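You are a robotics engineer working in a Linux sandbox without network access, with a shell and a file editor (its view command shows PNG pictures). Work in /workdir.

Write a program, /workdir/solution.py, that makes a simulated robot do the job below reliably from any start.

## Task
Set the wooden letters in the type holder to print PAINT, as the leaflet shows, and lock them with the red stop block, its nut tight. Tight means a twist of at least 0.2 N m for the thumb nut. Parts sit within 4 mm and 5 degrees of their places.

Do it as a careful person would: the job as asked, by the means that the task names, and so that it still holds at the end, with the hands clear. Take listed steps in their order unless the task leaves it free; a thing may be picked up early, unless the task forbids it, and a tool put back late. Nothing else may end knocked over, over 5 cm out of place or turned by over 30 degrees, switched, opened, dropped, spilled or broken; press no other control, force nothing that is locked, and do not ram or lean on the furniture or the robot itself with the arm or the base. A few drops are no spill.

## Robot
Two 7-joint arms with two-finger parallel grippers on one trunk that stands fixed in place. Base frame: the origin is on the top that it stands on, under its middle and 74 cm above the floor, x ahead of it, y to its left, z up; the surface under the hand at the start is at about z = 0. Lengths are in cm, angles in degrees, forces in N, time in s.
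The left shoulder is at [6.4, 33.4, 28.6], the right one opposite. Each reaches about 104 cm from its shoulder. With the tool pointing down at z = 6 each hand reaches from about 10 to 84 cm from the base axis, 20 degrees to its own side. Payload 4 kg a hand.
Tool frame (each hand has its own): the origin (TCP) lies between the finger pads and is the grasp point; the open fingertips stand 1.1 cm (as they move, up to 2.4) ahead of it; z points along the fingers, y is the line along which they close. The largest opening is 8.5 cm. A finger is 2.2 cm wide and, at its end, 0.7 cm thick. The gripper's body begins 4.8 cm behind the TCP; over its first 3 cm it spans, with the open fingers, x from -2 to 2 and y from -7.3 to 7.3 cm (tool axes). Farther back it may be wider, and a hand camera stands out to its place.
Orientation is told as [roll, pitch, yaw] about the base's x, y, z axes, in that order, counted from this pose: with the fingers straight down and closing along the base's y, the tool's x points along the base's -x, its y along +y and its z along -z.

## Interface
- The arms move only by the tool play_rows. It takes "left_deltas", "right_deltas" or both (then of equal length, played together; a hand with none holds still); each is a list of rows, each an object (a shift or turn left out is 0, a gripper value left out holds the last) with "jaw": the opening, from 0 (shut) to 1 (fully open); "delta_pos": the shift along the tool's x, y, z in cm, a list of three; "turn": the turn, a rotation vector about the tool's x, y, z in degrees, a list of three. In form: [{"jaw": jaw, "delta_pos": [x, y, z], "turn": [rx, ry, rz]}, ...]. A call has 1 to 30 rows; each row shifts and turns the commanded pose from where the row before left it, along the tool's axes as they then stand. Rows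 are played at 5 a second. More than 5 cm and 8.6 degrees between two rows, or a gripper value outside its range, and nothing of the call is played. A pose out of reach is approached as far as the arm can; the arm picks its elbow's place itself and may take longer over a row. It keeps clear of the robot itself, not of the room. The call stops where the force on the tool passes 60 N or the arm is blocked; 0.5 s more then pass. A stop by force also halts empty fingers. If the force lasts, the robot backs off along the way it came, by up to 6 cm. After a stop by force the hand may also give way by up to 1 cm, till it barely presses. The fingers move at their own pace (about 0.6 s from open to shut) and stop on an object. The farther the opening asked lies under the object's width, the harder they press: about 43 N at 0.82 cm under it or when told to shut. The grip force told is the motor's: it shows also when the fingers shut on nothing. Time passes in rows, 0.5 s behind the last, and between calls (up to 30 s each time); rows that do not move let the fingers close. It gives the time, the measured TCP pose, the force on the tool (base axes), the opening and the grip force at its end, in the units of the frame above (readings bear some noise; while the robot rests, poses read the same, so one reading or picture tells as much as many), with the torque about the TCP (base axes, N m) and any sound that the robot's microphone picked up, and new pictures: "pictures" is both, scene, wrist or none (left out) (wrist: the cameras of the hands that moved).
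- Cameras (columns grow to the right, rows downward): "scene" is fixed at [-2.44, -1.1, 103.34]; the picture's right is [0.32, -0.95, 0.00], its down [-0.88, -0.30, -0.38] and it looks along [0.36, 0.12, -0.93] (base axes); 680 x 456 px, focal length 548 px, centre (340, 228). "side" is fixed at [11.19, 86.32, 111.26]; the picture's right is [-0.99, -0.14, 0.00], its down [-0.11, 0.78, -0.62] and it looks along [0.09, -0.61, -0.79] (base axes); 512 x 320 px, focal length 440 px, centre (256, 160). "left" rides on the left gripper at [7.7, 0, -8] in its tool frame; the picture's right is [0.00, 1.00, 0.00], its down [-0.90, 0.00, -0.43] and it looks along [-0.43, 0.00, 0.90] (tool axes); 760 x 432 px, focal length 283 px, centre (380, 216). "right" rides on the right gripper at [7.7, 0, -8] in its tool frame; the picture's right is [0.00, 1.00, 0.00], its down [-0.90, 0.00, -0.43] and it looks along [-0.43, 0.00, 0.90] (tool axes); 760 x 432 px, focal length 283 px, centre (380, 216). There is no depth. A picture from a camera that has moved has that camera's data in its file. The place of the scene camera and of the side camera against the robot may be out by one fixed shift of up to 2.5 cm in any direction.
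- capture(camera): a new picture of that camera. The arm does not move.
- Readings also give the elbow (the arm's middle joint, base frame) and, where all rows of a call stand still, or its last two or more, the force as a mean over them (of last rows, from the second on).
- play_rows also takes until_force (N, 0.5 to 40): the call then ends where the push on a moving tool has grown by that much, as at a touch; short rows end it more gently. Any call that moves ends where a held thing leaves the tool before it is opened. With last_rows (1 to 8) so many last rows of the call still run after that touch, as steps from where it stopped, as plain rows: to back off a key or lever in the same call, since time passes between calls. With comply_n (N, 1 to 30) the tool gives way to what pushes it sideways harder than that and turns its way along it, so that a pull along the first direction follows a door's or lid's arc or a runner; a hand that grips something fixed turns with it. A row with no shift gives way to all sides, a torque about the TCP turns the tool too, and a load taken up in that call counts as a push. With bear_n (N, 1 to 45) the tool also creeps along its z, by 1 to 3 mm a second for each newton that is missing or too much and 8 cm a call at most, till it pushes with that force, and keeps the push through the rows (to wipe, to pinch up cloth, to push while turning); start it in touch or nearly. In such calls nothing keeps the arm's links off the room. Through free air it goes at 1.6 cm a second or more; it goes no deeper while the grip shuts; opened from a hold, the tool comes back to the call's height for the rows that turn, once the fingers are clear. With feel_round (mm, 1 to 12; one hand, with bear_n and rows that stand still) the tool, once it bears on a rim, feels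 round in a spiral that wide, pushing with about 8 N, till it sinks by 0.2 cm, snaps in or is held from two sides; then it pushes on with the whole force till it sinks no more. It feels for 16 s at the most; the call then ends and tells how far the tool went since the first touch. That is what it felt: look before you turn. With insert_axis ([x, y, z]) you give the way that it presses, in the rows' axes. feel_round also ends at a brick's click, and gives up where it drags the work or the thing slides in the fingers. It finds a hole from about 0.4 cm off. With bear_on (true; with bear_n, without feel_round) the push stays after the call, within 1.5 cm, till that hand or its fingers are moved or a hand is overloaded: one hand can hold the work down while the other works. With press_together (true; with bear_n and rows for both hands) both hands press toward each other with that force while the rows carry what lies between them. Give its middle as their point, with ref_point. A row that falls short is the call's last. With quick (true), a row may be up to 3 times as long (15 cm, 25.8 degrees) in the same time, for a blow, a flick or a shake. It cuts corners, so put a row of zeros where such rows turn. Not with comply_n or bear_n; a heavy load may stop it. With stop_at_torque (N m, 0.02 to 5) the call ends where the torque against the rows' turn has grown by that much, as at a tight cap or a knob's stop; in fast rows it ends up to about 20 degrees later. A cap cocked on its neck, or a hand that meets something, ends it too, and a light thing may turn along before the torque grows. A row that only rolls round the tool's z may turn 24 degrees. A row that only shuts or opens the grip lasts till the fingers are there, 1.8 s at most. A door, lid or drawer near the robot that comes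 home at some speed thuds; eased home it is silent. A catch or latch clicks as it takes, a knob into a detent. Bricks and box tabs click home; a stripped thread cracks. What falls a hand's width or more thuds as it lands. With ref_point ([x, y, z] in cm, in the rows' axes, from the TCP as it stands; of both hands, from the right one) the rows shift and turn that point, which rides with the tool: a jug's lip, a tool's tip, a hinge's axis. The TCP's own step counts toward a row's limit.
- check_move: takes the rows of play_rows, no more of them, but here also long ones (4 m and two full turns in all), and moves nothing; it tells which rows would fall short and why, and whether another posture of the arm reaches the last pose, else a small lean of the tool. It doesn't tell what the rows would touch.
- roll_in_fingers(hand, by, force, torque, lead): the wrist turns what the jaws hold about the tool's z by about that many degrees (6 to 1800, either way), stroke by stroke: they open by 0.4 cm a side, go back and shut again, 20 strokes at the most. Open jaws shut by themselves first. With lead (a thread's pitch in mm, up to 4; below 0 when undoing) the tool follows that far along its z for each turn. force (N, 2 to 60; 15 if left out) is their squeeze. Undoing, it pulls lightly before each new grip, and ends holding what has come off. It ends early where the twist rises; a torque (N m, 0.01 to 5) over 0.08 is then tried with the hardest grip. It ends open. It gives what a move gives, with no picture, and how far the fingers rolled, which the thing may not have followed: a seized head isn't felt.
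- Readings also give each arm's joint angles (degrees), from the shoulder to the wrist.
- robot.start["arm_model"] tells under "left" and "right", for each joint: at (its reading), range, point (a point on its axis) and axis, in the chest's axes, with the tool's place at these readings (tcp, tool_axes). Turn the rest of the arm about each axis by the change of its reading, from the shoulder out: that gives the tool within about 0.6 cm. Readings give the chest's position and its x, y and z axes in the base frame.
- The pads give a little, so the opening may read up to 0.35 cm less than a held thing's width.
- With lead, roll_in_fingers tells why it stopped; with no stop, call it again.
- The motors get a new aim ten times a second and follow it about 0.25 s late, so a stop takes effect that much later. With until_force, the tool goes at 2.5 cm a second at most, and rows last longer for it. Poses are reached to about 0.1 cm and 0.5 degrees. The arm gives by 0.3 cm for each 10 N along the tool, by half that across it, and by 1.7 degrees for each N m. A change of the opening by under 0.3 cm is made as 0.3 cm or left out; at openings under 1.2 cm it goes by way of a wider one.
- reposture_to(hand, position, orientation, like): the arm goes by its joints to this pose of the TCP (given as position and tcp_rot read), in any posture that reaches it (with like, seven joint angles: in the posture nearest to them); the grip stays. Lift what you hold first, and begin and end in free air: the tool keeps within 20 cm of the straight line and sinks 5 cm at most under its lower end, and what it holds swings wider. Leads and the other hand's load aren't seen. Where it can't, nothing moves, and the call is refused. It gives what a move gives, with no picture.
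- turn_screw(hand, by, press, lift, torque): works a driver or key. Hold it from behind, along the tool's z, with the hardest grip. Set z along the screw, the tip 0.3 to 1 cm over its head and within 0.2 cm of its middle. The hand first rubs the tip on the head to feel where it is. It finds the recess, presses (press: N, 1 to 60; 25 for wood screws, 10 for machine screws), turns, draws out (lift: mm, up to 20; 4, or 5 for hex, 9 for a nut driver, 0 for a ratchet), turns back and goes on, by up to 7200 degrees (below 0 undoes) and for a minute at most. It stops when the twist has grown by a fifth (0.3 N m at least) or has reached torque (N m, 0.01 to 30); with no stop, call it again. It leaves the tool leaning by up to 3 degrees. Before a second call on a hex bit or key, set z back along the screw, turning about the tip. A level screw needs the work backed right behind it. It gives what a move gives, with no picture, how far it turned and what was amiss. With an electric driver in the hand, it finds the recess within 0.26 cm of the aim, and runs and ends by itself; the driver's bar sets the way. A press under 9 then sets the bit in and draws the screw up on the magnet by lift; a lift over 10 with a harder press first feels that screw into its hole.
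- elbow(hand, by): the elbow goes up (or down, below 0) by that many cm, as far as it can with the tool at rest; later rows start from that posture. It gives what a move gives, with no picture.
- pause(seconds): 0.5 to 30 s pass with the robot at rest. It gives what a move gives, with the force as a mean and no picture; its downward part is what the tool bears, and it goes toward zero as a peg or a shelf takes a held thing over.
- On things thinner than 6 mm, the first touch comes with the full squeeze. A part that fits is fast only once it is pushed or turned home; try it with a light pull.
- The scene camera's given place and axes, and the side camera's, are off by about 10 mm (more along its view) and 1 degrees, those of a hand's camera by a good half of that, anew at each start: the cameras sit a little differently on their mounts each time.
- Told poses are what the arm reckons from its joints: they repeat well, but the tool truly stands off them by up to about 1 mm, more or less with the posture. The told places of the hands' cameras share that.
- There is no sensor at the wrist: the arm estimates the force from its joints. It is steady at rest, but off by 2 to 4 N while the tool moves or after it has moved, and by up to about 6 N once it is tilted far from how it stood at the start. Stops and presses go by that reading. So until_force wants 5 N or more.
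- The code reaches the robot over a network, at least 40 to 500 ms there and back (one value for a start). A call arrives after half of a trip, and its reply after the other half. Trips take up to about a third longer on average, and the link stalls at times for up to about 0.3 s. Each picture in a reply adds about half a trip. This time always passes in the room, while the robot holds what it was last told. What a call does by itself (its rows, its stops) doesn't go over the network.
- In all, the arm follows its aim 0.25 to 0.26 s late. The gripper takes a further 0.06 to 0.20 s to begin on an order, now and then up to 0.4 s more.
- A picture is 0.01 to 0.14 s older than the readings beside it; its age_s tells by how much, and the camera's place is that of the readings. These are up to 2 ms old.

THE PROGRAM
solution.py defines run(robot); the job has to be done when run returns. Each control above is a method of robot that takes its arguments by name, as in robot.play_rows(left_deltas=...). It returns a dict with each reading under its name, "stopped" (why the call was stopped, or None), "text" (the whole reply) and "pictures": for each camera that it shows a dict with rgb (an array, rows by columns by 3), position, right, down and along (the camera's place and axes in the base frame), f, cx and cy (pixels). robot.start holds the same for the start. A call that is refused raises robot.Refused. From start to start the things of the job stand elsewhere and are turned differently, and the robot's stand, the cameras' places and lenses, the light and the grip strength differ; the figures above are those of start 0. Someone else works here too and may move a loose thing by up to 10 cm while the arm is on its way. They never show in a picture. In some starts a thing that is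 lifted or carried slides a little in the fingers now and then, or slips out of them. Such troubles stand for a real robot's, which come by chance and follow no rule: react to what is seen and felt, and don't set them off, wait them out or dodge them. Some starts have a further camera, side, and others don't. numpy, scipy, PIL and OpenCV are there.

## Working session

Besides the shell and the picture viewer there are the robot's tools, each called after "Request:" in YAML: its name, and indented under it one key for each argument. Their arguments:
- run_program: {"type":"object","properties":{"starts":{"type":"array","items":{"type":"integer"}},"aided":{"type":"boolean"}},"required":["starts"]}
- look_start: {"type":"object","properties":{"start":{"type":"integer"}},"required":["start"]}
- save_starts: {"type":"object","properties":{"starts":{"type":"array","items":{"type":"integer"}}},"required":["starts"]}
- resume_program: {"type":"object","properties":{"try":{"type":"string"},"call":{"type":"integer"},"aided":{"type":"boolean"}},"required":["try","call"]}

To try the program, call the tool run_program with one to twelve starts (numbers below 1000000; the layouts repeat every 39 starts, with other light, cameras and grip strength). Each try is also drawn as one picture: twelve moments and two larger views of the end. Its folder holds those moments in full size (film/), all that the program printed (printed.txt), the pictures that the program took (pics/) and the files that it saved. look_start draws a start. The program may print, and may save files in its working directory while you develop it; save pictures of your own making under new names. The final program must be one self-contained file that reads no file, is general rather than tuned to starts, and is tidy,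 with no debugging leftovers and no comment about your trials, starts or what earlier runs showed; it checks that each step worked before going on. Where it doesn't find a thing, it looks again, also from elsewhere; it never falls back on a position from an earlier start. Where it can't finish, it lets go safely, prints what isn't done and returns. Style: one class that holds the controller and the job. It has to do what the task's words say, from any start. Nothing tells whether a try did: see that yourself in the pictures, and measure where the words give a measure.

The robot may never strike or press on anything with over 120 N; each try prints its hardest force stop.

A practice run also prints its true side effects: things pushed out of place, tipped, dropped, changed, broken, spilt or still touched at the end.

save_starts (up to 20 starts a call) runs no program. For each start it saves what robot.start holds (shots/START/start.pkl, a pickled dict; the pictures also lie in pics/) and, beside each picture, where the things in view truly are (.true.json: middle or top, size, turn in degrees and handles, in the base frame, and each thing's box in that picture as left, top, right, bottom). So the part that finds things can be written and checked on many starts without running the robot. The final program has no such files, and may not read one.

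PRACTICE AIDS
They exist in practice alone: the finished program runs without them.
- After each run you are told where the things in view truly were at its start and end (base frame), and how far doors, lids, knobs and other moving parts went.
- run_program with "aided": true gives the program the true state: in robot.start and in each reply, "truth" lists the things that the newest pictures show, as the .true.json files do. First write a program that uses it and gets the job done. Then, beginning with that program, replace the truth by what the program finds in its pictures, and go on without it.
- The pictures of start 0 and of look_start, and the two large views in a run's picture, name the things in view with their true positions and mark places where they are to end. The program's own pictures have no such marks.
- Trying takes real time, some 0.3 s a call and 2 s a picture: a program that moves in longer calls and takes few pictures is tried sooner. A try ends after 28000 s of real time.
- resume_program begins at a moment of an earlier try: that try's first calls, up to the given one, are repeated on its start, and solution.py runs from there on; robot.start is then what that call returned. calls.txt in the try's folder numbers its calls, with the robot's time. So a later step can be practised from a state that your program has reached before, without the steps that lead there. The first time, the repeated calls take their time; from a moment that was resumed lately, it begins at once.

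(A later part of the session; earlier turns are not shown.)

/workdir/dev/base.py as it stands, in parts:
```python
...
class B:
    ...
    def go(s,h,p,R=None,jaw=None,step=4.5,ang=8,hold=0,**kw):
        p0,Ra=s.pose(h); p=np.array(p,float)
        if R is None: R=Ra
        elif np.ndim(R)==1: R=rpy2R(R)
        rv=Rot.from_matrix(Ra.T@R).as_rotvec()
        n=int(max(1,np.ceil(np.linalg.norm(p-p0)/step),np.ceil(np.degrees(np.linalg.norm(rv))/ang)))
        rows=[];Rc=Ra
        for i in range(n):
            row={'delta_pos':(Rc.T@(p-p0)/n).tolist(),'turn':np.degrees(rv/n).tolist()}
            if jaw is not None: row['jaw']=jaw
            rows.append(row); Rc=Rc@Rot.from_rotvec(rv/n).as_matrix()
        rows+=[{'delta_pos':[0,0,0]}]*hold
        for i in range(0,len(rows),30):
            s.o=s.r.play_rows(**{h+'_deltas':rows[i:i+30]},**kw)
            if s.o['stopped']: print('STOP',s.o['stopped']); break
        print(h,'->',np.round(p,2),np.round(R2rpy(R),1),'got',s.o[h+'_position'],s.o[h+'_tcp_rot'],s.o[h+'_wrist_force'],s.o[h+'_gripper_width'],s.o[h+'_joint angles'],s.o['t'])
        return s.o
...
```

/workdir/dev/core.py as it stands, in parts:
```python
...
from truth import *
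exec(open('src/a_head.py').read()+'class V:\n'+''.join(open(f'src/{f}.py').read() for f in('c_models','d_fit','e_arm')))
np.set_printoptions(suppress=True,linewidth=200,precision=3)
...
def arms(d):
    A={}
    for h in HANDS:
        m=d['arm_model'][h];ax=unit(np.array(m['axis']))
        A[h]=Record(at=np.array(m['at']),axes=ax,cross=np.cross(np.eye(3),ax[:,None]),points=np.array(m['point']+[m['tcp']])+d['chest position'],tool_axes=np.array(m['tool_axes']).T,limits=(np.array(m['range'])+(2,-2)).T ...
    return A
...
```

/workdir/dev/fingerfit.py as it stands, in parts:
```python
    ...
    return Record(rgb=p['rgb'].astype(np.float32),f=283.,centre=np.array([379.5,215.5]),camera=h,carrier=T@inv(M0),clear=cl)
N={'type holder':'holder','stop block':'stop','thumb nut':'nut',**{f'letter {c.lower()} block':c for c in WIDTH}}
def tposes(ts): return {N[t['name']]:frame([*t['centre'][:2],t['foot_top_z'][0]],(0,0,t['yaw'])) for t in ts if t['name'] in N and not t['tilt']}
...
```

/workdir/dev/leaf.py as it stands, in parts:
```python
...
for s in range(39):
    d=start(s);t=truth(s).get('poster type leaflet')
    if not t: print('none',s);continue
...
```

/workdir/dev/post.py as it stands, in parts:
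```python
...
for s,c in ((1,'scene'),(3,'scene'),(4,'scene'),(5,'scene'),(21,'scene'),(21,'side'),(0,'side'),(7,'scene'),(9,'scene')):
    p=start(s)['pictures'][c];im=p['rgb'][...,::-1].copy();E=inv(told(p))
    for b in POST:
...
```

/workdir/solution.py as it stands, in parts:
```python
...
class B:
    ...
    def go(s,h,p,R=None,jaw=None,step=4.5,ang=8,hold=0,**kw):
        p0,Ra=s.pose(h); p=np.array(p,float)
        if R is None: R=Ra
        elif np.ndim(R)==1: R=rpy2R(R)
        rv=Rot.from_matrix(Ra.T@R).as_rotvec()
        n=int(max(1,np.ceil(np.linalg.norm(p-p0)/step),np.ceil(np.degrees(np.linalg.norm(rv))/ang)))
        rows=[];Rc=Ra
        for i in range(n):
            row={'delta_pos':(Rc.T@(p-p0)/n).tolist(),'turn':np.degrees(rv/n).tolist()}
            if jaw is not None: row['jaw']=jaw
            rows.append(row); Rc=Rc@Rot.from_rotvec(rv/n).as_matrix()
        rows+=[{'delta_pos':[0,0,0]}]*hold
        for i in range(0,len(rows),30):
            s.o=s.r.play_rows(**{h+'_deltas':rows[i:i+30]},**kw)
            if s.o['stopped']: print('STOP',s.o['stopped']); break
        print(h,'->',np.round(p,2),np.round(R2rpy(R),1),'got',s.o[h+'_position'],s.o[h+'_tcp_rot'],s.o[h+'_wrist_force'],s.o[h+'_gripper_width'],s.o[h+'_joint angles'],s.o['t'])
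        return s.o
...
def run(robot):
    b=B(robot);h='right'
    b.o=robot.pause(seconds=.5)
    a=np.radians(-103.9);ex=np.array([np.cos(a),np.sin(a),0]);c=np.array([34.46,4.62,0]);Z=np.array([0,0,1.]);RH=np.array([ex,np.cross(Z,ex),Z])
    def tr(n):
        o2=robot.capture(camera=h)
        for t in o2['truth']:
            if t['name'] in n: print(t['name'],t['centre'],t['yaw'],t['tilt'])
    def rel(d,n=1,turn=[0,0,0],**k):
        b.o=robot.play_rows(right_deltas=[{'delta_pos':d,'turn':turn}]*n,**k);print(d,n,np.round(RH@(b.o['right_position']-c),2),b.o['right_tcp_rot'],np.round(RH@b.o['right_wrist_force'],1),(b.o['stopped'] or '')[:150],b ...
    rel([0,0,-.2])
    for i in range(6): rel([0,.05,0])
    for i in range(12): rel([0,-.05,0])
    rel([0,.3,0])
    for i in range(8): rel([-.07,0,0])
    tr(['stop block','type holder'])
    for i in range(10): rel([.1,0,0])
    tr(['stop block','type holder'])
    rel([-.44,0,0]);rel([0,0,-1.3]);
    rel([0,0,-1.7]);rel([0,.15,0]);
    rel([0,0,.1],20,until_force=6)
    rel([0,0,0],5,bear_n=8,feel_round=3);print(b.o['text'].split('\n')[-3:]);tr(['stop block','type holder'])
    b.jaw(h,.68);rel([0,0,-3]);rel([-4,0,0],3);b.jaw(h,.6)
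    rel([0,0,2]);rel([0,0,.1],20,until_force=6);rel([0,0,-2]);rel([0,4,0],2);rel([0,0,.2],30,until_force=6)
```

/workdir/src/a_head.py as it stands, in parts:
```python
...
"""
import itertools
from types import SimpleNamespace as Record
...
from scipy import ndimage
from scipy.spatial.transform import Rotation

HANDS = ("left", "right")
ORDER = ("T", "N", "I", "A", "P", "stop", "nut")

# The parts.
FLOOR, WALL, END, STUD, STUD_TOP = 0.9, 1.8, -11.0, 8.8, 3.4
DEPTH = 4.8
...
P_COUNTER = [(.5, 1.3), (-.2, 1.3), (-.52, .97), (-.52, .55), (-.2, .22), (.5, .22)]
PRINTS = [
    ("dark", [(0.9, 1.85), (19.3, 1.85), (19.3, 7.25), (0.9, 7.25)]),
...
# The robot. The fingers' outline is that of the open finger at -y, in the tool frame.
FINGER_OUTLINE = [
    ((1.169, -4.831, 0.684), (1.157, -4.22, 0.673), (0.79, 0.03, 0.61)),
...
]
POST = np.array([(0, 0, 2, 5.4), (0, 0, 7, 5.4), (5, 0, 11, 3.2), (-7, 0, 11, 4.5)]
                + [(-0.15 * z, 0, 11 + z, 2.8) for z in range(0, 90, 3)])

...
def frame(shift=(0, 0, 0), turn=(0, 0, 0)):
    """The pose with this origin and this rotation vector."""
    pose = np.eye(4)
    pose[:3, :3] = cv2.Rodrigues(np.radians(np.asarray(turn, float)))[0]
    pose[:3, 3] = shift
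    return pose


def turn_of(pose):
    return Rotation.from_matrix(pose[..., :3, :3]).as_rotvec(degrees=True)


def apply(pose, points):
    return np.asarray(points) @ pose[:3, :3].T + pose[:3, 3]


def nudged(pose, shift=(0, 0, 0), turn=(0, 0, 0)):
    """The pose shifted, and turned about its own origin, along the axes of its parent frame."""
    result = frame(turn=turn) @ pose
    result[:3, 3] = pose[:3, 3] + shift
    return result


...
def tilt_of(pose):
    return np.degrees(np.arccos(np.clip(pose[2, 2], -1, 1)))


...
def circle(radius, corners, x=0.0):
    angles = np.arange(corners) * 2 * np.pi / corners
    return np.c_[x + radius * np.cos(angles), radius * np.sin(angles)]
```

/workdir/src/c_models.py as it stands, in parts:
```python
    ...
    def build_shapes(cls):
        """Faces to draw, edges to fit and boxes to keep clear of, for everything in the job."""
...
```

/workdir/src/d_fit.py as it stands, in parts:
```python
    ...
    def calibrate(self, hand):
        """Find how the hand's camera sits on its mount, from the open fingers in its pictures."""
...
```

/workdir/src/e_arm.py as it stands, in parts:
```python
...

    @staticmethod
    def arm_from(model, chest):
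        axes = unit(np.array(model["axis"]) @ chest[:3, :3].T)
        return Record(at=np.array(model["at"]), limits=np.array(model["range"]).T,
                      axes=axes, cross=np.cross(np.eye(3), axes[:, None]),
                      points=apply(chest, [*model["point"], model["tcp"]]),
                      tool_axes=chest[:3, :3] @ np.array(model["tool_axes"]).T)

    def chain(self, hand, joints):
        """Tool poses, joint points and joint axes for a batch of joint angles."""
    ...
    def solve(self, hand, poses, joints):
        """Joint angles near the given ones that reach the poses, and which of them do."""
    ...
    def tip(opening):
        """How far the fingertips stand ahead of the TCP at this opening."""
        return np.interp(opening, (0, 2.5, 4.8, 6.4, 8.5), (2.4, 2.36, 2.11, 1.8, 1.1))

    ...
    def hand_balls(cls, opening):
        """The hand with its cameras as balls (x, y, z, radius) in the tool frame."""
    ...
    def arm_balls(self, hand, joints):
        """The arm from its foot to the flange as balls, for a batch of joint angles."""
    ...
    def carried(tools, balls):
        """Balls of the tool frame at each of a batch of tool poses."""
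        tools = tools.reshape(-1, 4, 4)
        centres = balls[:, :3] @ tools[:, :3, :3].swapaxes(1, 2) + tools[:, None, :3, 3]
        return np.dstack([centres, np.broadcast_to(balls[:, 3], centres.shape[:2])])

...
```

View /workdir/tmp/a.png

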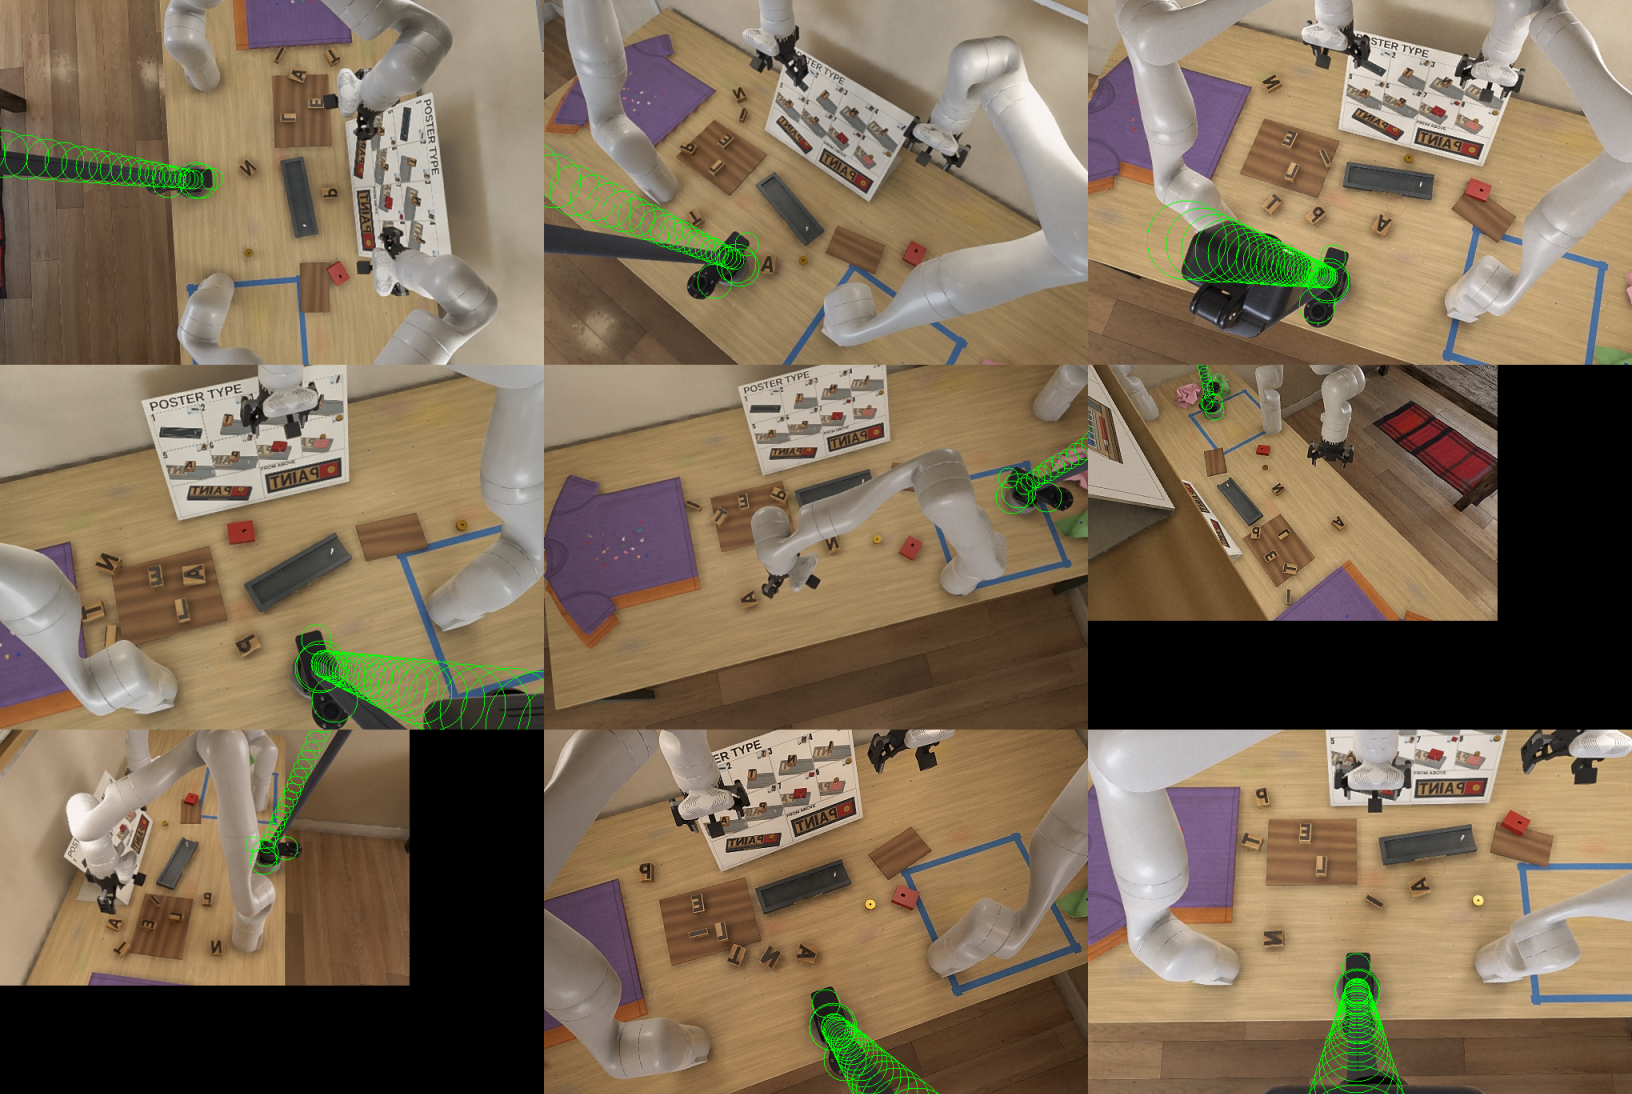

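```bash
cd /workdir && sed -i 's/(-7, 0, 11, 4.5)/(-9, 0, 11, 5)/; s/(-0.15 \* z, 0, 11 + z, 2.8) for z in range(0, 90, 3)/(-0.3 * z, 0, 11 + z, 3) for z in range(0, 80, 4)/' src/a_head.py
cat > src/b_init.py <<'E'
class Typesetter:
    """Sees the parts, plans and makes the arms' moves, and does the job.

    One hand works at a time while the other rests. A step that fails raises RuntimeError.
    """

    def __init__(self, robot):
        start = robot.start
        chest = frame(start["chest position"])
        chest[:3, :3] = np.array(start["chest axes"]).T
        self.robot = robot
        self.shapes = self.build_shapes()
        self.arms = {hand: self.arm_from(start["arm_model"][hand], chest) for hand in HANDS}
        self.tool, self.joints, self.opening = {}, {}, {}
        self.read(start)
        self.hand = HANDS[0]
        self.rest = dict(self.joints)

        self.fixed_cameras = [camera for camera in start["pictures"] if camera not in HANDS]
        self.told_mount = {camera: np.eye(4) for camera in self.fixed_cameras}
        self.mount, self.table_samples = {}, {}
        self.calibrated = dict.fromkeys(HANDS, False)
        self.finger_views = {hand: [] for hand in HANDS}

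        self.things = {}        # the poses of the things whose whereabouts are known
        self.last_seen = {}     # where things were before they went missing
        self.held = {}          # the part in the working hand, with its pose in the tool frame
        self.seated = {}        # the parts that are done, with their poses in the holder's frame
        self.bare = set()       # spots where the table top was seen to be free
        self.tried = []         # hands and tool poses that have led to a setback

        self.places, reach = {"nut": frame((STUD, 0, FLOOR + self.shapes["stop"].size[2]))}, END
        for name in ORDER[:-1]:
            reach += self.shapes[name].size[0]
            self.places[name] = frame((reach - self.shapes[name].size[0] / 2, 0, FLOOR))

E
cat > src/f_plan.py <<'E'
    # ---------------------------------------------------------------- planning

    def room(self, hand, joints, opening, margin=0.0):
        """For a batch of postures, the gap to each obstacle as a share of the gap wanted."""
        balls = [self.hand_balls(opening)]
        for name, pose in self.held.items() if margin else ():
            grid = list(itertools.product(*np.linspace(*self.shapes[name].boxes[0], 3).T))
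            balls.append(np.c_[apply(pose, grid), np.zeros(len(grid))])
        arm = self.arm_balls(hand, joints)
        balls = np.hstack([arm[:, 12:], self.carried(self.chain(hand, joints)[0],
                                                     np.vstack(balls))]).astype(np.float32)
        centres, radii = balls[..., :3], balls[..., 3]

        distances = [centres[..., 2] - 0.1]
        for name, pose in self.things.items():
            local = apply(inv(pose), centres)
            distances += [norm(np.maximum(0, np.maximum(low - local, local - high)), axis=-1)
                          for low, high in self.shapes[name].boxes]
            if name == "leaflet":
                behind = np.cross((0, 0, 1), pose[:3, 0])
                distances.append(LEAFLET_TO_WALL - (centres - pose[:3, 3]) @ behind)
        other = HANDS[hand == HANDS[0]]
        for fixed in (arm[0, :8], POST, self.body_balls(other, self.rest[other], OPEN)):
            apart = cdist(centres.reshape(-1, 3), fixed[:, :3]) - fixed[:, 3]
            distances.append(apart.min(axis=1).reshape(radii.shape))
        return ((np.array(distances) - radii) / (0.1 + margin + 0.3 * radii)).min(axis=2).T

    def rate(self, hand, poses, opening, approaches=None, approach_opening=None):
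        """The cost of bringing the hand to each pose, straight from its approach pose.

        Also gives the postures at the approach poses. What can't be done costs infinity.
        """
        poses = np.array(poses)
        approaches = poses if approaches is None else np.array(approaches)
        costs, postures = np.full(len(poses), np.inf), np.zeros((len(poses), 7))
        for swivel in (0, -40, 40):
            ends, reached = self.solve(hand, poses, self.postures(hand, poses, swivel))
            starts, approached = self.solve(hand, approaches, ends)
            good = np.flatnonzero(reached & approached & (np.abs(ends - starts).max(axis=1) < 45))
            if not len(good):
                continue
            ends, starts = ends[good], starts[good]
            room = np.min([self.room(hand, ends, opening),
                           self.room(hand, 0.7 * ends + 0.3 * starts, opening),
                           self.room(hand, starts, approach_opening or opening)], axis=0)
            spare = np.minimum(self.spare(hand, ends), self.spare(hand, starts))
            cost = (np.abs(starts - self.joints[hand]).max(axis=1) + 0.5 * abs(swivel)
                    + (200 / spare).sum(axis=1) + (60 / np.maximum(room, 0.1)).sum(axis=1))
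            better = (room.min(axis=1) > 0.25) & (cost < costs[good])
            costs[good[better]], postures[good[better]] = cost[better], starts[better]
        for tried_hand, pose in self.tried:
            alike = (norm(poses[:, :3, 3] - pose[:3, 3], axis=1) < 3) & (tried_hand == hand)
            costs += 150 * alike * (norm(turn_of(inv(pose) @ poses), axis=1) < 20)
        return costs + 80 * (hand != self.hand), postures

    def passable(self, start, end):
        """Whether the working arm can turn its joints evenly from one posture to the other."""
        way = np.linspace(start, end, int(np.abs(end - start).max() / 2) + 3)
        room = self.room(self.hand, way, self.opening[self.hand], margin=1.0)
        tightest_end = np.minimum(room[0], room[-1])
        return (room >= np.minimum(1, tightest_end - 0.2 * np.abs(tightest_end))).all()

    def route(self, goal):
        """The shortest series of postures that takes the working arm safely to the goal."""
        ends = np.array([self.joints[self.hand], goal])
        lifts = (6, 15, 28)
        raised = [nudged(tool, (0, 0, lift))
                  for tool in self.chain(self.hand, ends)[0] for lift in lifts]
        detours, reached = self.solve(self.hand, np.array(raised), ends.repeat(len(lifts), axis=0))
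        stops = np.array([*ends, self.rest[self.hand], *detours[reached]])
        routes = [[0, *via, 1] for count in range(4)
                  for via in itertools.permutations(range(2, len(stops)), count)]
        routes.sort(key=lambda way: (np.abs(np.diff(stops[way], axis=0)).max(axis=1) + 20).sum())
        passable = functools.cache(lambda a, b: self.passable(stops[a], stops[b]))
        for way in routes:
            if all(map(passable, way, way[1:])):
                return stops[way]
        raise RuntimeError("there is no free way for the arm")

    # ---------------------------------------------------------------- moving

    def read(self, reply):
        for hand in HANDS:
            tool = frame(reply[f"{hand}_position"])
            angles = Rotation.from_euler("xyz", reply[f"{hand}_tcp_rot"], degrees=True)
            tool[:3, :3] = angles.as_matrix() * (-1, 1, -1)
            self.tool[hand] = tool
            self.joints[hand] = np.array(reply[f"{hand}_joint angles"], float)
            self.opening[hand] = reply[f"{hand}_gripper_width"]
        return reply

    def play(self, rows, **options):
        return self.read(self.robot.play_rows(**{f"{self.hand}_deltas": rows}, **options))

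    def set_jaws(self, opening):
        self.play([{"jaw": float(np.clip(opening / OPEN, 0, 1))}])

    def glide(self, *poses, step=1.5, **options):
        """Move the tool straight through the poses, step cm a row; tells if nothing stopped it."""
        rows = []
        for start, goal in zip((self.tool[self.hand], *poses), poses):
            shift, turn = goal[:3, 3] - start[:3, 3], turn_of(inv(start) @ goal)
            count = int(max(norm(shift) / step, norm(turn) / 5)) + 1
            for share in np.arange(count) / count:
                axes = (start @ frame(turn=share * turn))[:3, :3]
                rows.append({"delta_pos": (shift @ axes / count).tolist(),
                             "turn": (turn / count).tolist()})
        return not any(self.play(rows[first:first + 30], **options)["stopped"]
                       for first in range(0, len(rows), 30))

    def rise(self, height):
        return self.glide(nudged(self.tool[self.hand], (0, 0, height)))

    def travel(self, hand, goal):
        """Make the hand the working one and bring its arm to the posture."""
        if hand != self.hand:
            self.travel(self.hand, self.rest[self.hand])
            self.hand = hand
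        if np.abs(goal - self.joints[hand]).max() < 1:
            return
        stops = self.route(goal)
        for start, end in zip(stops, stops[1:]):
            for joints in np.linspace(start, end, int(np.abs(end - start)[:6].max() / 60) + 2)[1:]:
                tool = self.chain(hand, joints)[0][0]
                angles = Rotation.from_matrix(tool[:3, :3] * (-1, 1, -1)).as_euler("xyz", True)
                reply = self.read(self.robot.reposture_to(
                    hand=hand, position=tool[:3, 3].tolist(), orientation=angles.tolist(),
                    like=joints.tolist()))
                if reply["stopped"]:
                    raise RuntimeError(reply["stopped"])

    def choose_rest(self, hand):
        """Give a hand that is near the holder a place to wait, high up and off to its side."""
        holder, shoulder = self.things["holder"][:2, 3], self.arms[hand].points[0]
        if norm(self.tool[hand][:2, 3] - holder) > 50:
            return
        bearings = np.arange(-30, 91, 15)
        poses = [frame((*shoulder[:2], 36), (0, 0, np.sign(shoulder[1]) * bearing))
                 @ frame((36, 0, 0), (180, 0, 0)) for bearing in bearings]
        costs, postures = self.rate(hand, poses, OPEN)
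        if np.isfinite(costs).any():
            self.rest[hand] = postures[np.argmin(costs + 3 * np.abs(bearings - 30))]
            self.travel(hand, self.rest[hand])

E
cat > src/h_job.py <<'E'
    # ---------------------------------------------------------------- looking for things

    def lose(self, name):
        if name in self.things:
            self.last_seen[name] = self.things.pop(name)[:3, 3]

    def look_at(self, point, distance):
        """Look down on the point with a hand's camera; tells whether that could be done."""
        eyes = np.array([frame((*point[:2], 0), (0, 0, yaw)) @ frame(turn=(180 + lean, 0, 0))
                         @ frame((0, 0, -distance))
                         for lean in (0, -25, 25) for yaw in range(0, 360, 45)])
        options = []
        for hand in [self.hand] if self.held else HANDS:
            costs, postures = self.rate(hand, eyes @ inv(self.mount[hand]), OPEN)
            costs[8:] += 60
            options.append((costs.min(), hand, postures[costs.argmin()]))
        cost, hand, posture = min(options)
        if np.isinf(cost):
            return False
        self.travel(hand, posture)
        self.spot(self.picture(hand))
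        return True

    def find(self, name):
        """See to it that the thing's pose is known, looking in ever wider circles."""
        if name in self.things:
            return
        near = self.last_seen.get(name, self.things.get("holder", self.tool[self.hand])[:3, 3])
        points = sorted(itertools.product(range(12, 90, 20), range(-66, 90, 22)),
                        key=lambda point: norm(point - near[:2]))
        if "leaflet" not in self.things:
            points = [point for point in points if norm(point) < 45]
        stations = [(point, 44) for point in points[:16]]
        if name in self.last_seen:
            stations.insert(0, (near, 30))
        for point, distance in stations:
            if self.look_at(point, distance) and name not in self.things:
                self.spot(self.picture("scene"))
            if name in self.things:
                return
        raise RuntimeError(f"the {name} is nowhere to be seen")

    # ---------------------------------------------------------------- choosing a grip

    def grip(self, name, facing, pitch, height, shift):
        """The tool's pose in a part's frame, and the part's width between the jaws.

        facing turns the part's axes so that z is up and the jaws close along y. The hand leans
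        about y by pitch, is off the middle by shift, and its fingertips are height above the foot.
        """
        shape = self.shapes[name]
        _, width, tall = np.abs(shape.size @ facing[:3, :3])
        width = min(width, shape.size.max())
        lean = np.radians(pitch)
        pivot = height - tall / 2 + HALF_FINGER * (abs(np.sin(lean)) + np.cos(lean))
        return (frame(shape.middle) @ facing @ frame((shift, 0, pivot), (180, 0, 0))
                @ frame(turn=(0, pitch, 0)) @ frame((0, 0, HALF_FINGER - self.tip(width)))), width

    def setting_grips(self, name):
        """The grips with which the part goes into the holder, their width and their drawbacks."""
        yaws = range(0, 360, 30 if name == "nut" else 180)
        aside = frame((max(0, HALF_FINGER + 0.2 - self.shapes[name].size[0] / 2), 0, 0))
        grips, drawbacks = [], []
        for yaw, pitch in itertools.product(yaws, (0, -12, 12)):
            grip, width = self.grip(name, frame(turn=(0, 0, yaw)), pitch,
                                    0.55 if name == "nut" else 1.08, 0)
            grips.append(aside @ grip)
            drawbacks.append(20 * abs(pitch))
        return np.array(grips), width, np.array(drawbacks, float)

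    def rate_picking(self, hand, tools, width):
        return self.rate(hand, tools, width + JAW_PLAY, tools @ frame((0, 0, -STANDOFF)), OPEN)

    def rate_placing(self, hand, tools, width):
        return self.rate(hand, tools, width + JAW_PLAY, frame((0, 0, CARRY)) @ tools)

    def direct_plans(self, name):
        """Ways to pick the part up where it lies and set it in the holder with the same grip."""
        if tilt_of(self.things[name]) > 50:
            return
        grips, width, drawbacks = self.setting_grips(name)
        goal = self.things["holder"] @ self.places[name] @ frame(ENTRY.get(name, ENTRY["letter"]))
        for hand in HANDS:
            placing = self.rate_placing(hand, goal @ grips, width)[0]
            for yaw in range(0, 360, SYMMETRY.get(name, 360)):
                pose = self.things[name] @ frame(turn=(0, 0, yaw))
                picking, postures = self.rate_picking(hand, pose @ grips, width)
                costs = picking + placing / 2 + drawbacks
                best = costs.argmin()
                if np.isfinite(costs[best]):
                    yield Record(cost=costs[best], hand=hand, posture=postures[best], pose=pose,
                                 grip=grips[best], width=width, stage=None)

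    def free_spots(self, name):
        """Bare spots of the table top, away from other things and handy for the holder."""
        spots = np.array([(*spot, 0.0) for spot in self.bare]).reshape(-1, 3)
        gaps = [norm(spots - self.arms[hand].points[0] * (1, 1, 0), axis=1) - 21 for hand in HANDS]
        gaps.append(norm(spots, axis=1) - 10)
        for other, pose in self.things.items():
            if other != name:
                (low, high), local = self.shapes[other].boxes[0], apply(inv(pose), spots)
                gaps.append(norm(np.maximum(0, np.maximum(low - local, local - high)), axis=1))
        drawback = (norm(spots - self.things["holder"][:3, 3], axis=1)
                    + 0.5 * norm(spots - self.things[name][:3, 3], axis=1)
                    + 15 * np.maximum(0, 8 - np.min(gaps, axis=0)))
        return spots[np.argsort(drawback)[:12:3]]

    def staging_plans(self, name):
        """Ways to take an awkward part and put it down on a free spot, nearer to upright."""
        pose = self.things[name]
        facings = [frame(turn=turn) for turn in Rotation.create_group("O").as_rotvec(degrees=True)]
        facings.sort(key=lambda facing: tilt_of(pose @ facing))
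        askew = tilt_of(facings[0])
        manners = list(itertools.product((0, -22, 22, 40, 55), (0, -0.8, 0.8)))
        for spot in self.free_spots(name):
            plans = []
            for hand, facing in itertools.product(HANDS, facings[:4]):
                grips, (width, *_) = zip(*(self.grip(name, facing, pitch, 0.35, shift)
                                           for pitch, shift in manners))
                picking, postures = self.rate_picking(hand, pose @ np.array(grips), width)
                picking += np.abs(manners) @ (2, 50)
                moves = []
                for roll, yaw in itertools.product((0, -77, 77), range(0, 360, 45)):
                    if tilt_of(frame(turn=(0, roll, 0)) @ inv(facing)) < max(askew - 45, 1):
                        stage = frame(spot, (0, 0, yaw)) @ frame(turn=(0, roll, 0)) @ inv(facing)
                        stage[2, 3] = -apply(stage, self.shapes[name].corners)[:, 2].min()
                        moves += [(i, stage) for i in np.flatnonzero(np.isfinite(picking))]
                if moves:
                    placing = self.rate_placing(hand, np.array([stage @ grips[i]
                                                                for i, stage in moves]), width)[0]
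                    plans += [Record(cost=picking[i] + cost / 2, hand=hand, posture=postures[i],
                                     pose=pose, grip=grips[i], width=width, stage=stage)
                              for (i, stage), cost in zip(moves, placing) if np.isfinite(cost)]
            if plans:
                return plans
        raise RuntimeError(f"there is no way to grip the {name}")

    # ---------------------------------------------------------------- handling the parts

    def approach(self, name):
        """Bring a hand over the part and look closely, till plan and picture agree."""
        view = None
        for _ in range(5):
            self.find("holder")
            self.find(name)
            plans = list(self.direct_plans(name)) or self.staging_plans(name)
            plan = min(plans, key=lambda plan: plan.cost)
            miss = inv(self.tool[plan.hand]) @ plan.pose @ plan.grip @ frame((0, 0, -STANDOFF))
            if view and view.camera == plan.hand and norm(miss[:3, 3]) < 3 and (
                    np.abs(plan.posture - self.joints[plan.hand]).max() < 20):
                return plan, view
            self.attempted = (plan.hand, plan.pose @ plan.grip)
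            self.travel(plan.hand, plan.posture)
            if self.opening[self.hand] < OPEN - 0.2:
                self.set_jaws(OPEN)
            view = self.picture(self.hand)
            if name not in self.spot(view):
                self.lose(name)
                view = None
        raise RuntimeError(f"the {name} could not be approached")

    def pick(self, name, plan, view):
        """Take the part, after a last look from just above it, and lift it."""
        self.set_jaws(plan.width + JAW_PLAY)
        self.glide(plan.pose @ plan.grip @ frame((0, 0, -3.2)))
        views = [view, self.picture(self.hand)]
        pose = self.fit(name, plan.pose, views, (1, 1, 1, 5, 5, 5), others=self.things)[0]
        if name == "nut":
            pose = pose @ frame(turn=turn_of(inv(pose) @ plan.pose) * (0, 0, 1))
        if not self.confirm(name, pose, views[1]):
            self.set_jaws(OPEN)
            raise RuntimeError(f"the {name} is no longer where it was")
        self.things[name] = pose
        self.glide(pose @ plan.grip @ frame((0, 0, -2.2)))
        self.glide(pose @ plan.grip, step=0.25, until_force=8)
        if norm((inv(self.tool[self.hand]) @ pose @ plan.grip)[:3, 3]) > 0.45:
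            raise RuntimeError(f"the fingers met something above the {name}")
        self.set_jaws(plan.width - 0.8)
        self.held[name] = inv(self.tool[self.hand]) @ pose
        self.lose(name)
        self.check_hold(plan.width)
        self.rise(CARRY + 1)
        self.check_hold(plan.width)

    def check_hold(self, width):
        if not -0.4 < self.opening[self.hand] - width < 0.25:
            raise RuntimeError(f"the {next(iter(self.held))} isn't properly in the fingers")

    def carry(self, name, goal):
        """Bring the held part to just above the goal."""
        width = self.opening[self.hand]
        costs, postures = self.rate_placing(self.hand, (goal @ inv(self.held[name]))[None], width)
        if np.isinf(costs[0]):
            tool = nudged(goal @ inv(self.held[name]), (0, 0, 1))
            costs, postures = self.rate_placing(self.hand, tool[None], width)
        if np.isinf(costs[0]):
            raise RuntimeError(f"the {name} can't be put in place as it is held")
        self.travel(self.hand, postures[0])
        self.check_hold(width)

    def release(self):
        """Open the fingers a little and draw them back."""
        self.things.update({name: self.tool[self.hand] @ pose for name, pose in self.held.items()})
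        self.held.clear()
        self.set_jaws(self.opening[self.hand] + JAW_PLAY)
        self.withdraw()

    def withdraw(self):
        self.glide(self.tool[self.hand] @ frame((0, 0, -7)))

    def put_down(self, name):
        """Lower the held part until it stands, and let go."""
        tool = self.tool[self.hand]
        height = apply(tool @ self.held[name], self.shapes[name].corners)[:, 2].min()
        self.glide(nudged(tool, (0, 0, -height - 0.1)), step=0.25, until_force=7)
        self.release()

    def aim(self, name):
        """Measure the held part and the holder in one picture; gives the tool's pose for entry."""
        view = self.picture(self.hand)
        in_hand = Record(**{**vars(view), "carrier": np.eye(4)})
        self.held[name] = self.measure_held(name, in_hand)
        if not self.track_holder(view):
            return None
        return (self.things["holder"] @ self.places[name] @ frame(ENTRY.get(name, ENTRY["letter"]))
                @ inv(self.held[name]))

    def lower(self, name):
        """Take the held part to the holder and down to its rim; gives the tool's pose for entry."""
        width = self.opening[self.hand]
        for _ in range(4):
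            self.find("holder")
            self.carry(name, self.things["holder"] @ self.places[name]
                       @ frame(ENTRY.get(name, ENTRY["letter"])))
            goal = self.aim(name)
            if goal is not None:
                self.glide(nudged(goal, (0, 0, {"stop": 3.0, "nut": 0.7}.get(name, 1.5))), step=0.7)
                self.check_hold(width)
                goal = self.aim(name)
            if goal is not None:
                return goal
            self.rise(CARRY)
            self.lose("holder")
        raise RuntimeError("the holder could not be measured")

    def height_over(self, pose):
        return self.tool[self.hand][2, 3] - pose[2, 3]

    def insert(self, name):
        """Set the held block in the channel and slide it up against what is there."""
        goal = self.lower(name)
        for radius in (0.08, 0.14, 0.2, 0):
            self.glide(nudged(goal, (0, 0, self.height_over(goal) - 0.15)), step=0.2)
            self.glide(nudged(goal, (0, 0, -0.05)), step=0.15, until_force=6)
            height = self.height_over(goal)
            if height < 0.35 or not radius:
                break
            ring = [nudged(goal, (*offset, height - 0.15)) for offset in circle(radius, 8)]
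            self.glide(*ring, ring[0], nudged(goal, (0, 0, height + 0.05)))
        if height >= 0.35:
            raise RuntimeError(f"the {name} doesn't go into the channel")
        gap = ENTRY.get(name, ENTRY["letter"])[0]
        along = self.things["holder"][:3, 0]
        self.glide(nudged(goal, (0, 0, height + 0.05) - (gap + 0.2) * along),
                   step=0.08, until_force=7)
        self.release()

    def screw_on(self):
        """Set the held nut on the stud and turn it till it is tight."""
        goal = self.lower("nut")
        self.glide(nudged(goal, (0, 0, 0.4)), step=0.2)
        self.glide(nudged(goal, (0, 0, -0.3)), step=0.1, until_force=6)
        self.things["nut"] = self.tool[self.hand] @ self.held.pop("nut")
        self.tighten()

    def tighten(self):
        for _ in range(5):
            reply = self.read(self.robot.roll_in_fingers(hand=self.hand, by=1800, force=15,
                                                         torque=TIGHT, lead=1.0))
            if reply["stopped"]:
                break
        self.withdraw()
        if "torque asked" not in (reply["stopped"] or ""):
            raise RuntimeError("the nut didn't come tight")

    def inspect(self, name):
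        """Look whether the part sits in its place, and note it if so."""
        view = self.picture(self.hand)
        if not self.track_holder(view):
            raise RuntimeError("the holder has moved")
        pose = self.fit(name, self.things[name], [view], (1, 1, 1, 5, 5, 5), others=self.things)[0]
        place = self.things["holder"] @ self.places[name]
        miss = inv(place) @ pose
        print("  inspect", name, miss[:3, 3].round(2), turn_of(miss).round(1))  #DEV
        self.things[name] = pose
        if norm(miss[:3, 3]) > 0.3 or tilt_of(miss) > 4:
            raise RuntimeError(f"the {name} doesn't sit in its place")
        self.seated[name] = self.places[name]

    def recover(self):
        """After a setback, put down what is still in the hand and get clear."""
        for name in list(self.held):
            self.last_seen[name] = self.tool[self.hand][:3, 3]
            self.put_down(name)
        if self.tool[self.hand][2, 3] < 9:
            self.withdraw()

    # ---------------------------------------------------------------- the job

    def survey(self):
        """Raise the hands, find the leaflet and the holder, and clear the space over them."""
        pictures = self.robot.start["pictures"]
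        views = [self.view_of(camera, pictures[camera]) for camera in pictures]
        for view in sorted(views, key=lambda view: view.camera in HANDS):
            self.spot(view)
        for self.hand in HANDS:
            self.rise(max(0, 36 - self.tool[self.hand][2, 3]))
        self.rest = dict(self.joints)
        self.find("leaflet")
        self.find("holder")
        for hand in reversed(HANDS):
            self.choose_rest(hand)
        self.look_at(self.things["holder"][:3, 3], 44)

    def set_part(self, name):
        """Get one part to its place; tells whether that worked."""
        for _ in range(10):
            self.attempted = None
            try:
                plan, view = self.approach(name)
                self.pick(name, plan, view)
                if plan.stage is not None:
                    self.carry(name, plan.stage)
                    self.put_down(name)
                    continue
                if name == "nut":
                    self.screw_on()
                else:
                    self.insert(name)
                self.inspect(name)
                return True
            except (RuntimeError, self.robot.Refused) as trouble:
                print(f"Setback: {trouble}")
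                self.tried += [self.attempted] if self.attempted else []
                self.recover()
        return False

    def work(self):
        self.survey()
        done = list(itertools.takewhile(self.set_part, ORDER))
        self.travel(self.hand, self.rest[self.hand])
        left = ORDER[len(done):]
        print(f"Not in place: {', '.join(left)}." if left else "PAINT is set and locked.")


def run(robot):
    Typesetter(robot).work()
E
python - <<'E'
s=open('src/a_head.py').read()
s=s.replace('import itertools','import functools\nimport itertools').replace('from scipy.spatial.transform','from scipy.spatial.distance import cdist\nfrom scipy.spatial.transform')
s=s.replace('''
# The parts.''','''
# The handling.
TIGHT = 0.3         # the twist for the nut, in N m
STANDOFF = 9.0      # how far from its grip a hand stops to look
CARRY = 4.5         # how high over its goal a part is carried
JAW_PLAY = 0.9      # how much wider than a part the jaws open around it
ENTRY = {"letter": (0.6, 0, 0), "stop": (0.22, 0, 0), "nut": (0, 0, 0.6)}   # off their places

# The parts.''')
s=s.replace('PRINTS = [','SYMMETRY = {"N": 180, "I": 180, "nut": 90}\nLEAFLET_TO_WALL = 24.0\nPRINTS = [')
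s=s.replace('FINGER_OUTLINE = [','OPEN, HALF_FINGER = 8.5, 1.1\nFINGER_OUTLINE = [')
open('src/a_head.py','w').write(s)
s=open('src/e_arm.py').read()
s=s.replace('''    @staticmethod
    def shaded''','''    def body_balls(self, hand, joints, opening):
        return np.vstack([self.arm_balls(hand, joints)[0],
                          self.carried(self.chain(hand, joints)[0], self.hand_balls(opening))[0]])

    @staticmethod
    def shaded''')
open('src/e_arm.py','w').write(s)
E
python -V; python -c "import scipy,cv2,numpy;print(scipy.__version__,cv2.__version__,numpy.__version__)"
```

```text
Python 3.13.15
1.16.1 4.12.0 2.3.5
```

```bash
cd /workdir && cat > src/g_see.py <<'E'
    # ---------------------------------------------------------------- seeing

    def picture(self, camera):
        return self.view_of(camera, self.robot.capture(camera=camera)["pictures"][camera])

    def view_of(self, camera, picture):
        """The picture with its geometry, and a mask of where the robot doesn't cover it."""
        told = frame(picture["position"])
        told[:3, :3] = Rotation.from_matrix(
            np.c_[picture["right"], picture["down"], picture["along"]]).as_matrix()
        if camera not in self.told_mount:
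            self.told_mount[camera] = inv(self.tool[camera]) @ told
        self.mount.setdefault(camera, self.told_mount[camera])
        view = Record(camera=camera, rgb=np.asarray(picture["rgb"], np.float32), f=picture["f"],
                      centre=np.array([picture["cx"], picture["cy"]]) - 0.5,
                      carrier=told @ inv(self.told_mount[camera]))
        if camera in HANDS:
            self.tool[camera] = view.carrier
            if self.opening[camera] > OPEN - 0.05 and len(self.finger_views[camera]) < 5:
                self.finger_views[camera].append(view)
                self.calibrate(camera)

        height, width = view.rgb.shape[:2]
        grid = np.dstack(np.meshgrid(np.arange(1.5, width, 4), np.arange(1.5, height, 4)))
        eye = self.eye(view)
        rays = np.insert(grid - view.centre, 2, view.f, axis=2) @ eye[:3, :3].T
        body = [self.body_balls(hand, self.joints[hand], self.opening[hand]) for hand in HANDS]
        covered = self.shaded(eye[:3, 3], rays, np.vstack([POST, *body]))
        clear = cv2.resize((~covered).astype(np.float32), (width, height))
        view.clear = cv2.erode(clear, np.ones((3, 3)))
        return view

    def confirm(self, name, pose, view):
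        return self.fit(name, pose, [view], (0.1, 0.1, 0.1, 1, 1, 1), 2, self.things)[1] > 0.5

    def measure_held(self, name, view):
        pose, quality = self.fit(name, self.held[name], [view], (0.5, 0.05, 0.3, 0.5, 5, 0.5), 8)
        print("  held", name, round(quality, 2), (pose - self.held[name])[:3, 3].round(2), turn_of(pose @ inv(self.held[name])).round(1))  #DEV
        return pose

    def track_holder(self, view):
        others = {**self.things, **{name: view.carrier @ pose for name, pose in self.held.items()}}
        pose, quality = self.fit("holder", self.things["holder"], [view], (1, 1, 0.1, 0.2, 0.2, 3),
                                 8, others)
        print("  holder", round(quality, 2), (pose - self.things["holder"])[:3, 3].round(2), turn_of(pose @ inv(self.things["holder"])).round(1))  #DEV
        if quality > 0.6:
            self.things["holder"] = pose
            self.things.update({name: pose @ place for name, place in self.seated.items()})
        return quality > 0.6

E
cat > dev/tail.py <<'E'

# ======== DEV TAIL
import pickle, time, traceback, sys
np.set_printoptions(suppress=True, linewidth=200, precision=2)
TN={'type holder':'holder','stop block':'stop','thumb nut':'nut','poster type leaflet':'leaflet',**{f'letter {c.lower()} block':c for c in WIDTH}}
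class Wrap:
    def __init__(s,r): s.r=r;s.start=r.start;s.Refused=r.Refused;s.truth=r.start.get('truth');s.n=0;s.t=0
    def __getattr__(s,k):
        def f(**a):
            st=[x.name for x in traceback.extract_stack()[:-1] if x.name not in('<genexpr>','play','run','work','set_part')][-3:]
            s.n+=1
            try: o=getattr(s.r,k)(**a)
            except Exception as e: print(f'#{s.n}',st,k,'REFUSED',e);raise
            if k=='capture': s.truth=o.get('truth');print(f'#{s.n}','/'.join(st),a['camera']);return o
            h=a.get('hand') or ('left' if 'left_deltas' in a else 'right');s.t=o['t']
            extra=[l for l in o['text'].split('\n') if not l.startswith(('t:','left','right','chest'))]
            print(f'#{s.n}','/'.join(st),h[0],o['t'],o[h+'_position'],o[h+'_tcp_rot'],'F',o[h+'_wrist_force'],'w',o[h+'_gripper_width'],np.round(o[h+'_joint angles']).astype(int).tolist() if k!='play_rows' else '',' | '.join(extra)[:200].replace('the force on the tool changed by as much as was asked; the commanded pose now lies on the row\'s line, as far along as the tool got','touch'))
            return o
        return f
class Dev(Typesetter):
    def view_of(s,camera,picture):
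        v=super().view_of(camera,picture);v.truth=s.robot.truth
        pic={k:(x if k!='rgb' else cv2.imencode('.png',np.asarray(x))[1]) for k,x in picture.items()}
        pickle.dump(dict(camera=camera,pic=pic,truth=v.truth,**{k:getattr(s,k) for k in('tool','joints','opening','mount','told_mount','things','held','seated','hand','rest','arms','table_samples')}),open(f'v{s.robot.n:03d}_{camera}.pkl','wb'))
        return v
    def spot(s,view):
        if not TRUE_SPOT:
            t0=time.process_time();found=super().spot(view)
            T={TN[t['name']]:t for t in view.truth or [] if t['name'] in TN}
            print('  spot',round(time.process_time()-t0,1),'s',{n:(np.round(s.things[n][:3,3],1).tolist()+[round(tilt_of(s.things[n]))] if n not in T or n=='leaflet' else round(float(norm(apply(s.things[n],s.shapes[n].middle)[:2]-T[n]['centre'][:2])),1)) for n in found},'missed',[n for n in T if n not in found and n not in s.seated])
            return found
        found=[]
        for t in view.truth:
            n=TN.get(t['name'])
            if not n or n in s.held or n in s.seated: continue
            P=frame([*t['centre'][:2],0],(0,0,t['yaw']))
            if n=='leaflet': s.things[n]=P@frame((0,-9.65,.55),(60,0,0));continue
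            c=[frame(t['centre'],(0,0,t['yaw']))@frame((0,0,-t['size'][2]/2))]
            if t['tilt']>60: c=[frame(t['centre'],(0,0,t['yaw']+y))@frame(turn=(0,90,0))@frame((0,0,-1.15)) for y in (0,90,180,270)]
            elif t['tilt']>3: c=[frame(t['centre'],t['tilt']*np.array([np.cos(a),np.sin(a),0]))@frame(turn=(0,0,t['yaw']))@frame((0,0,-t['size'][2]/2)) for a in np.arange(8)*np.pi/4]
            if view.camera not in HANDS: s.things.setdefault(n,c[0]);continue
            P,q=max((s.fit(n,P,[view],(.3,.3,.1,2,2,3) if n!='holder' else (.3,.3,.05,.1,.1,2),others={k:x for k,x in s.things.items() if k!=n}) for P in c),key=lambda r:r[1])
            if q>.4: s.things[n]=P;found.append(n)
            else: s.things.setdefault(n,c[0])
        B=[t for t in s.robot.start['truth'] if 'board' in t['name']]
        s.bare={(x,y) for x in range(10,60,2) for y in range(-40,44,2) if all((np.abs(apply(inv(frame(t['centre'],(0,0,t['yaw']))),(x,y,0)))[:2]>np.array(t['size'][:2])/2+4.5).any() for t in B)}
        print('  spot',found)
        return found
def run(robot):
    t0=time.process_time();d=Dev(Wrap(robot))
    try: d.work()
    finally: print('cpu',round(time.process_time()-t0),'t',d.robot.t,'calls',d.robot.n,'setbacks',len(d.tried))
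E
cat > dev/build.sh <<'E'
#!/bin/bash
# usage: build.sh dev|true|final
cd /workdir
if [ $1 = final ]; then cat src/[a-z]_*.py | grep -v '#DEV' > solution.py
else cat src/[a-z]_*.py > solution.py; echo "TRUE_SPOT=$([ $1 = true ] && echo True || echo False)" >> solution.py; cat dev/tail.py $2 >> solution.py; fi
python -m py_compile solution.py && wc -l solution.py
E
chmod +x dev/build.sh; dev/build.sh true
```

```text
1086 solution.py
```

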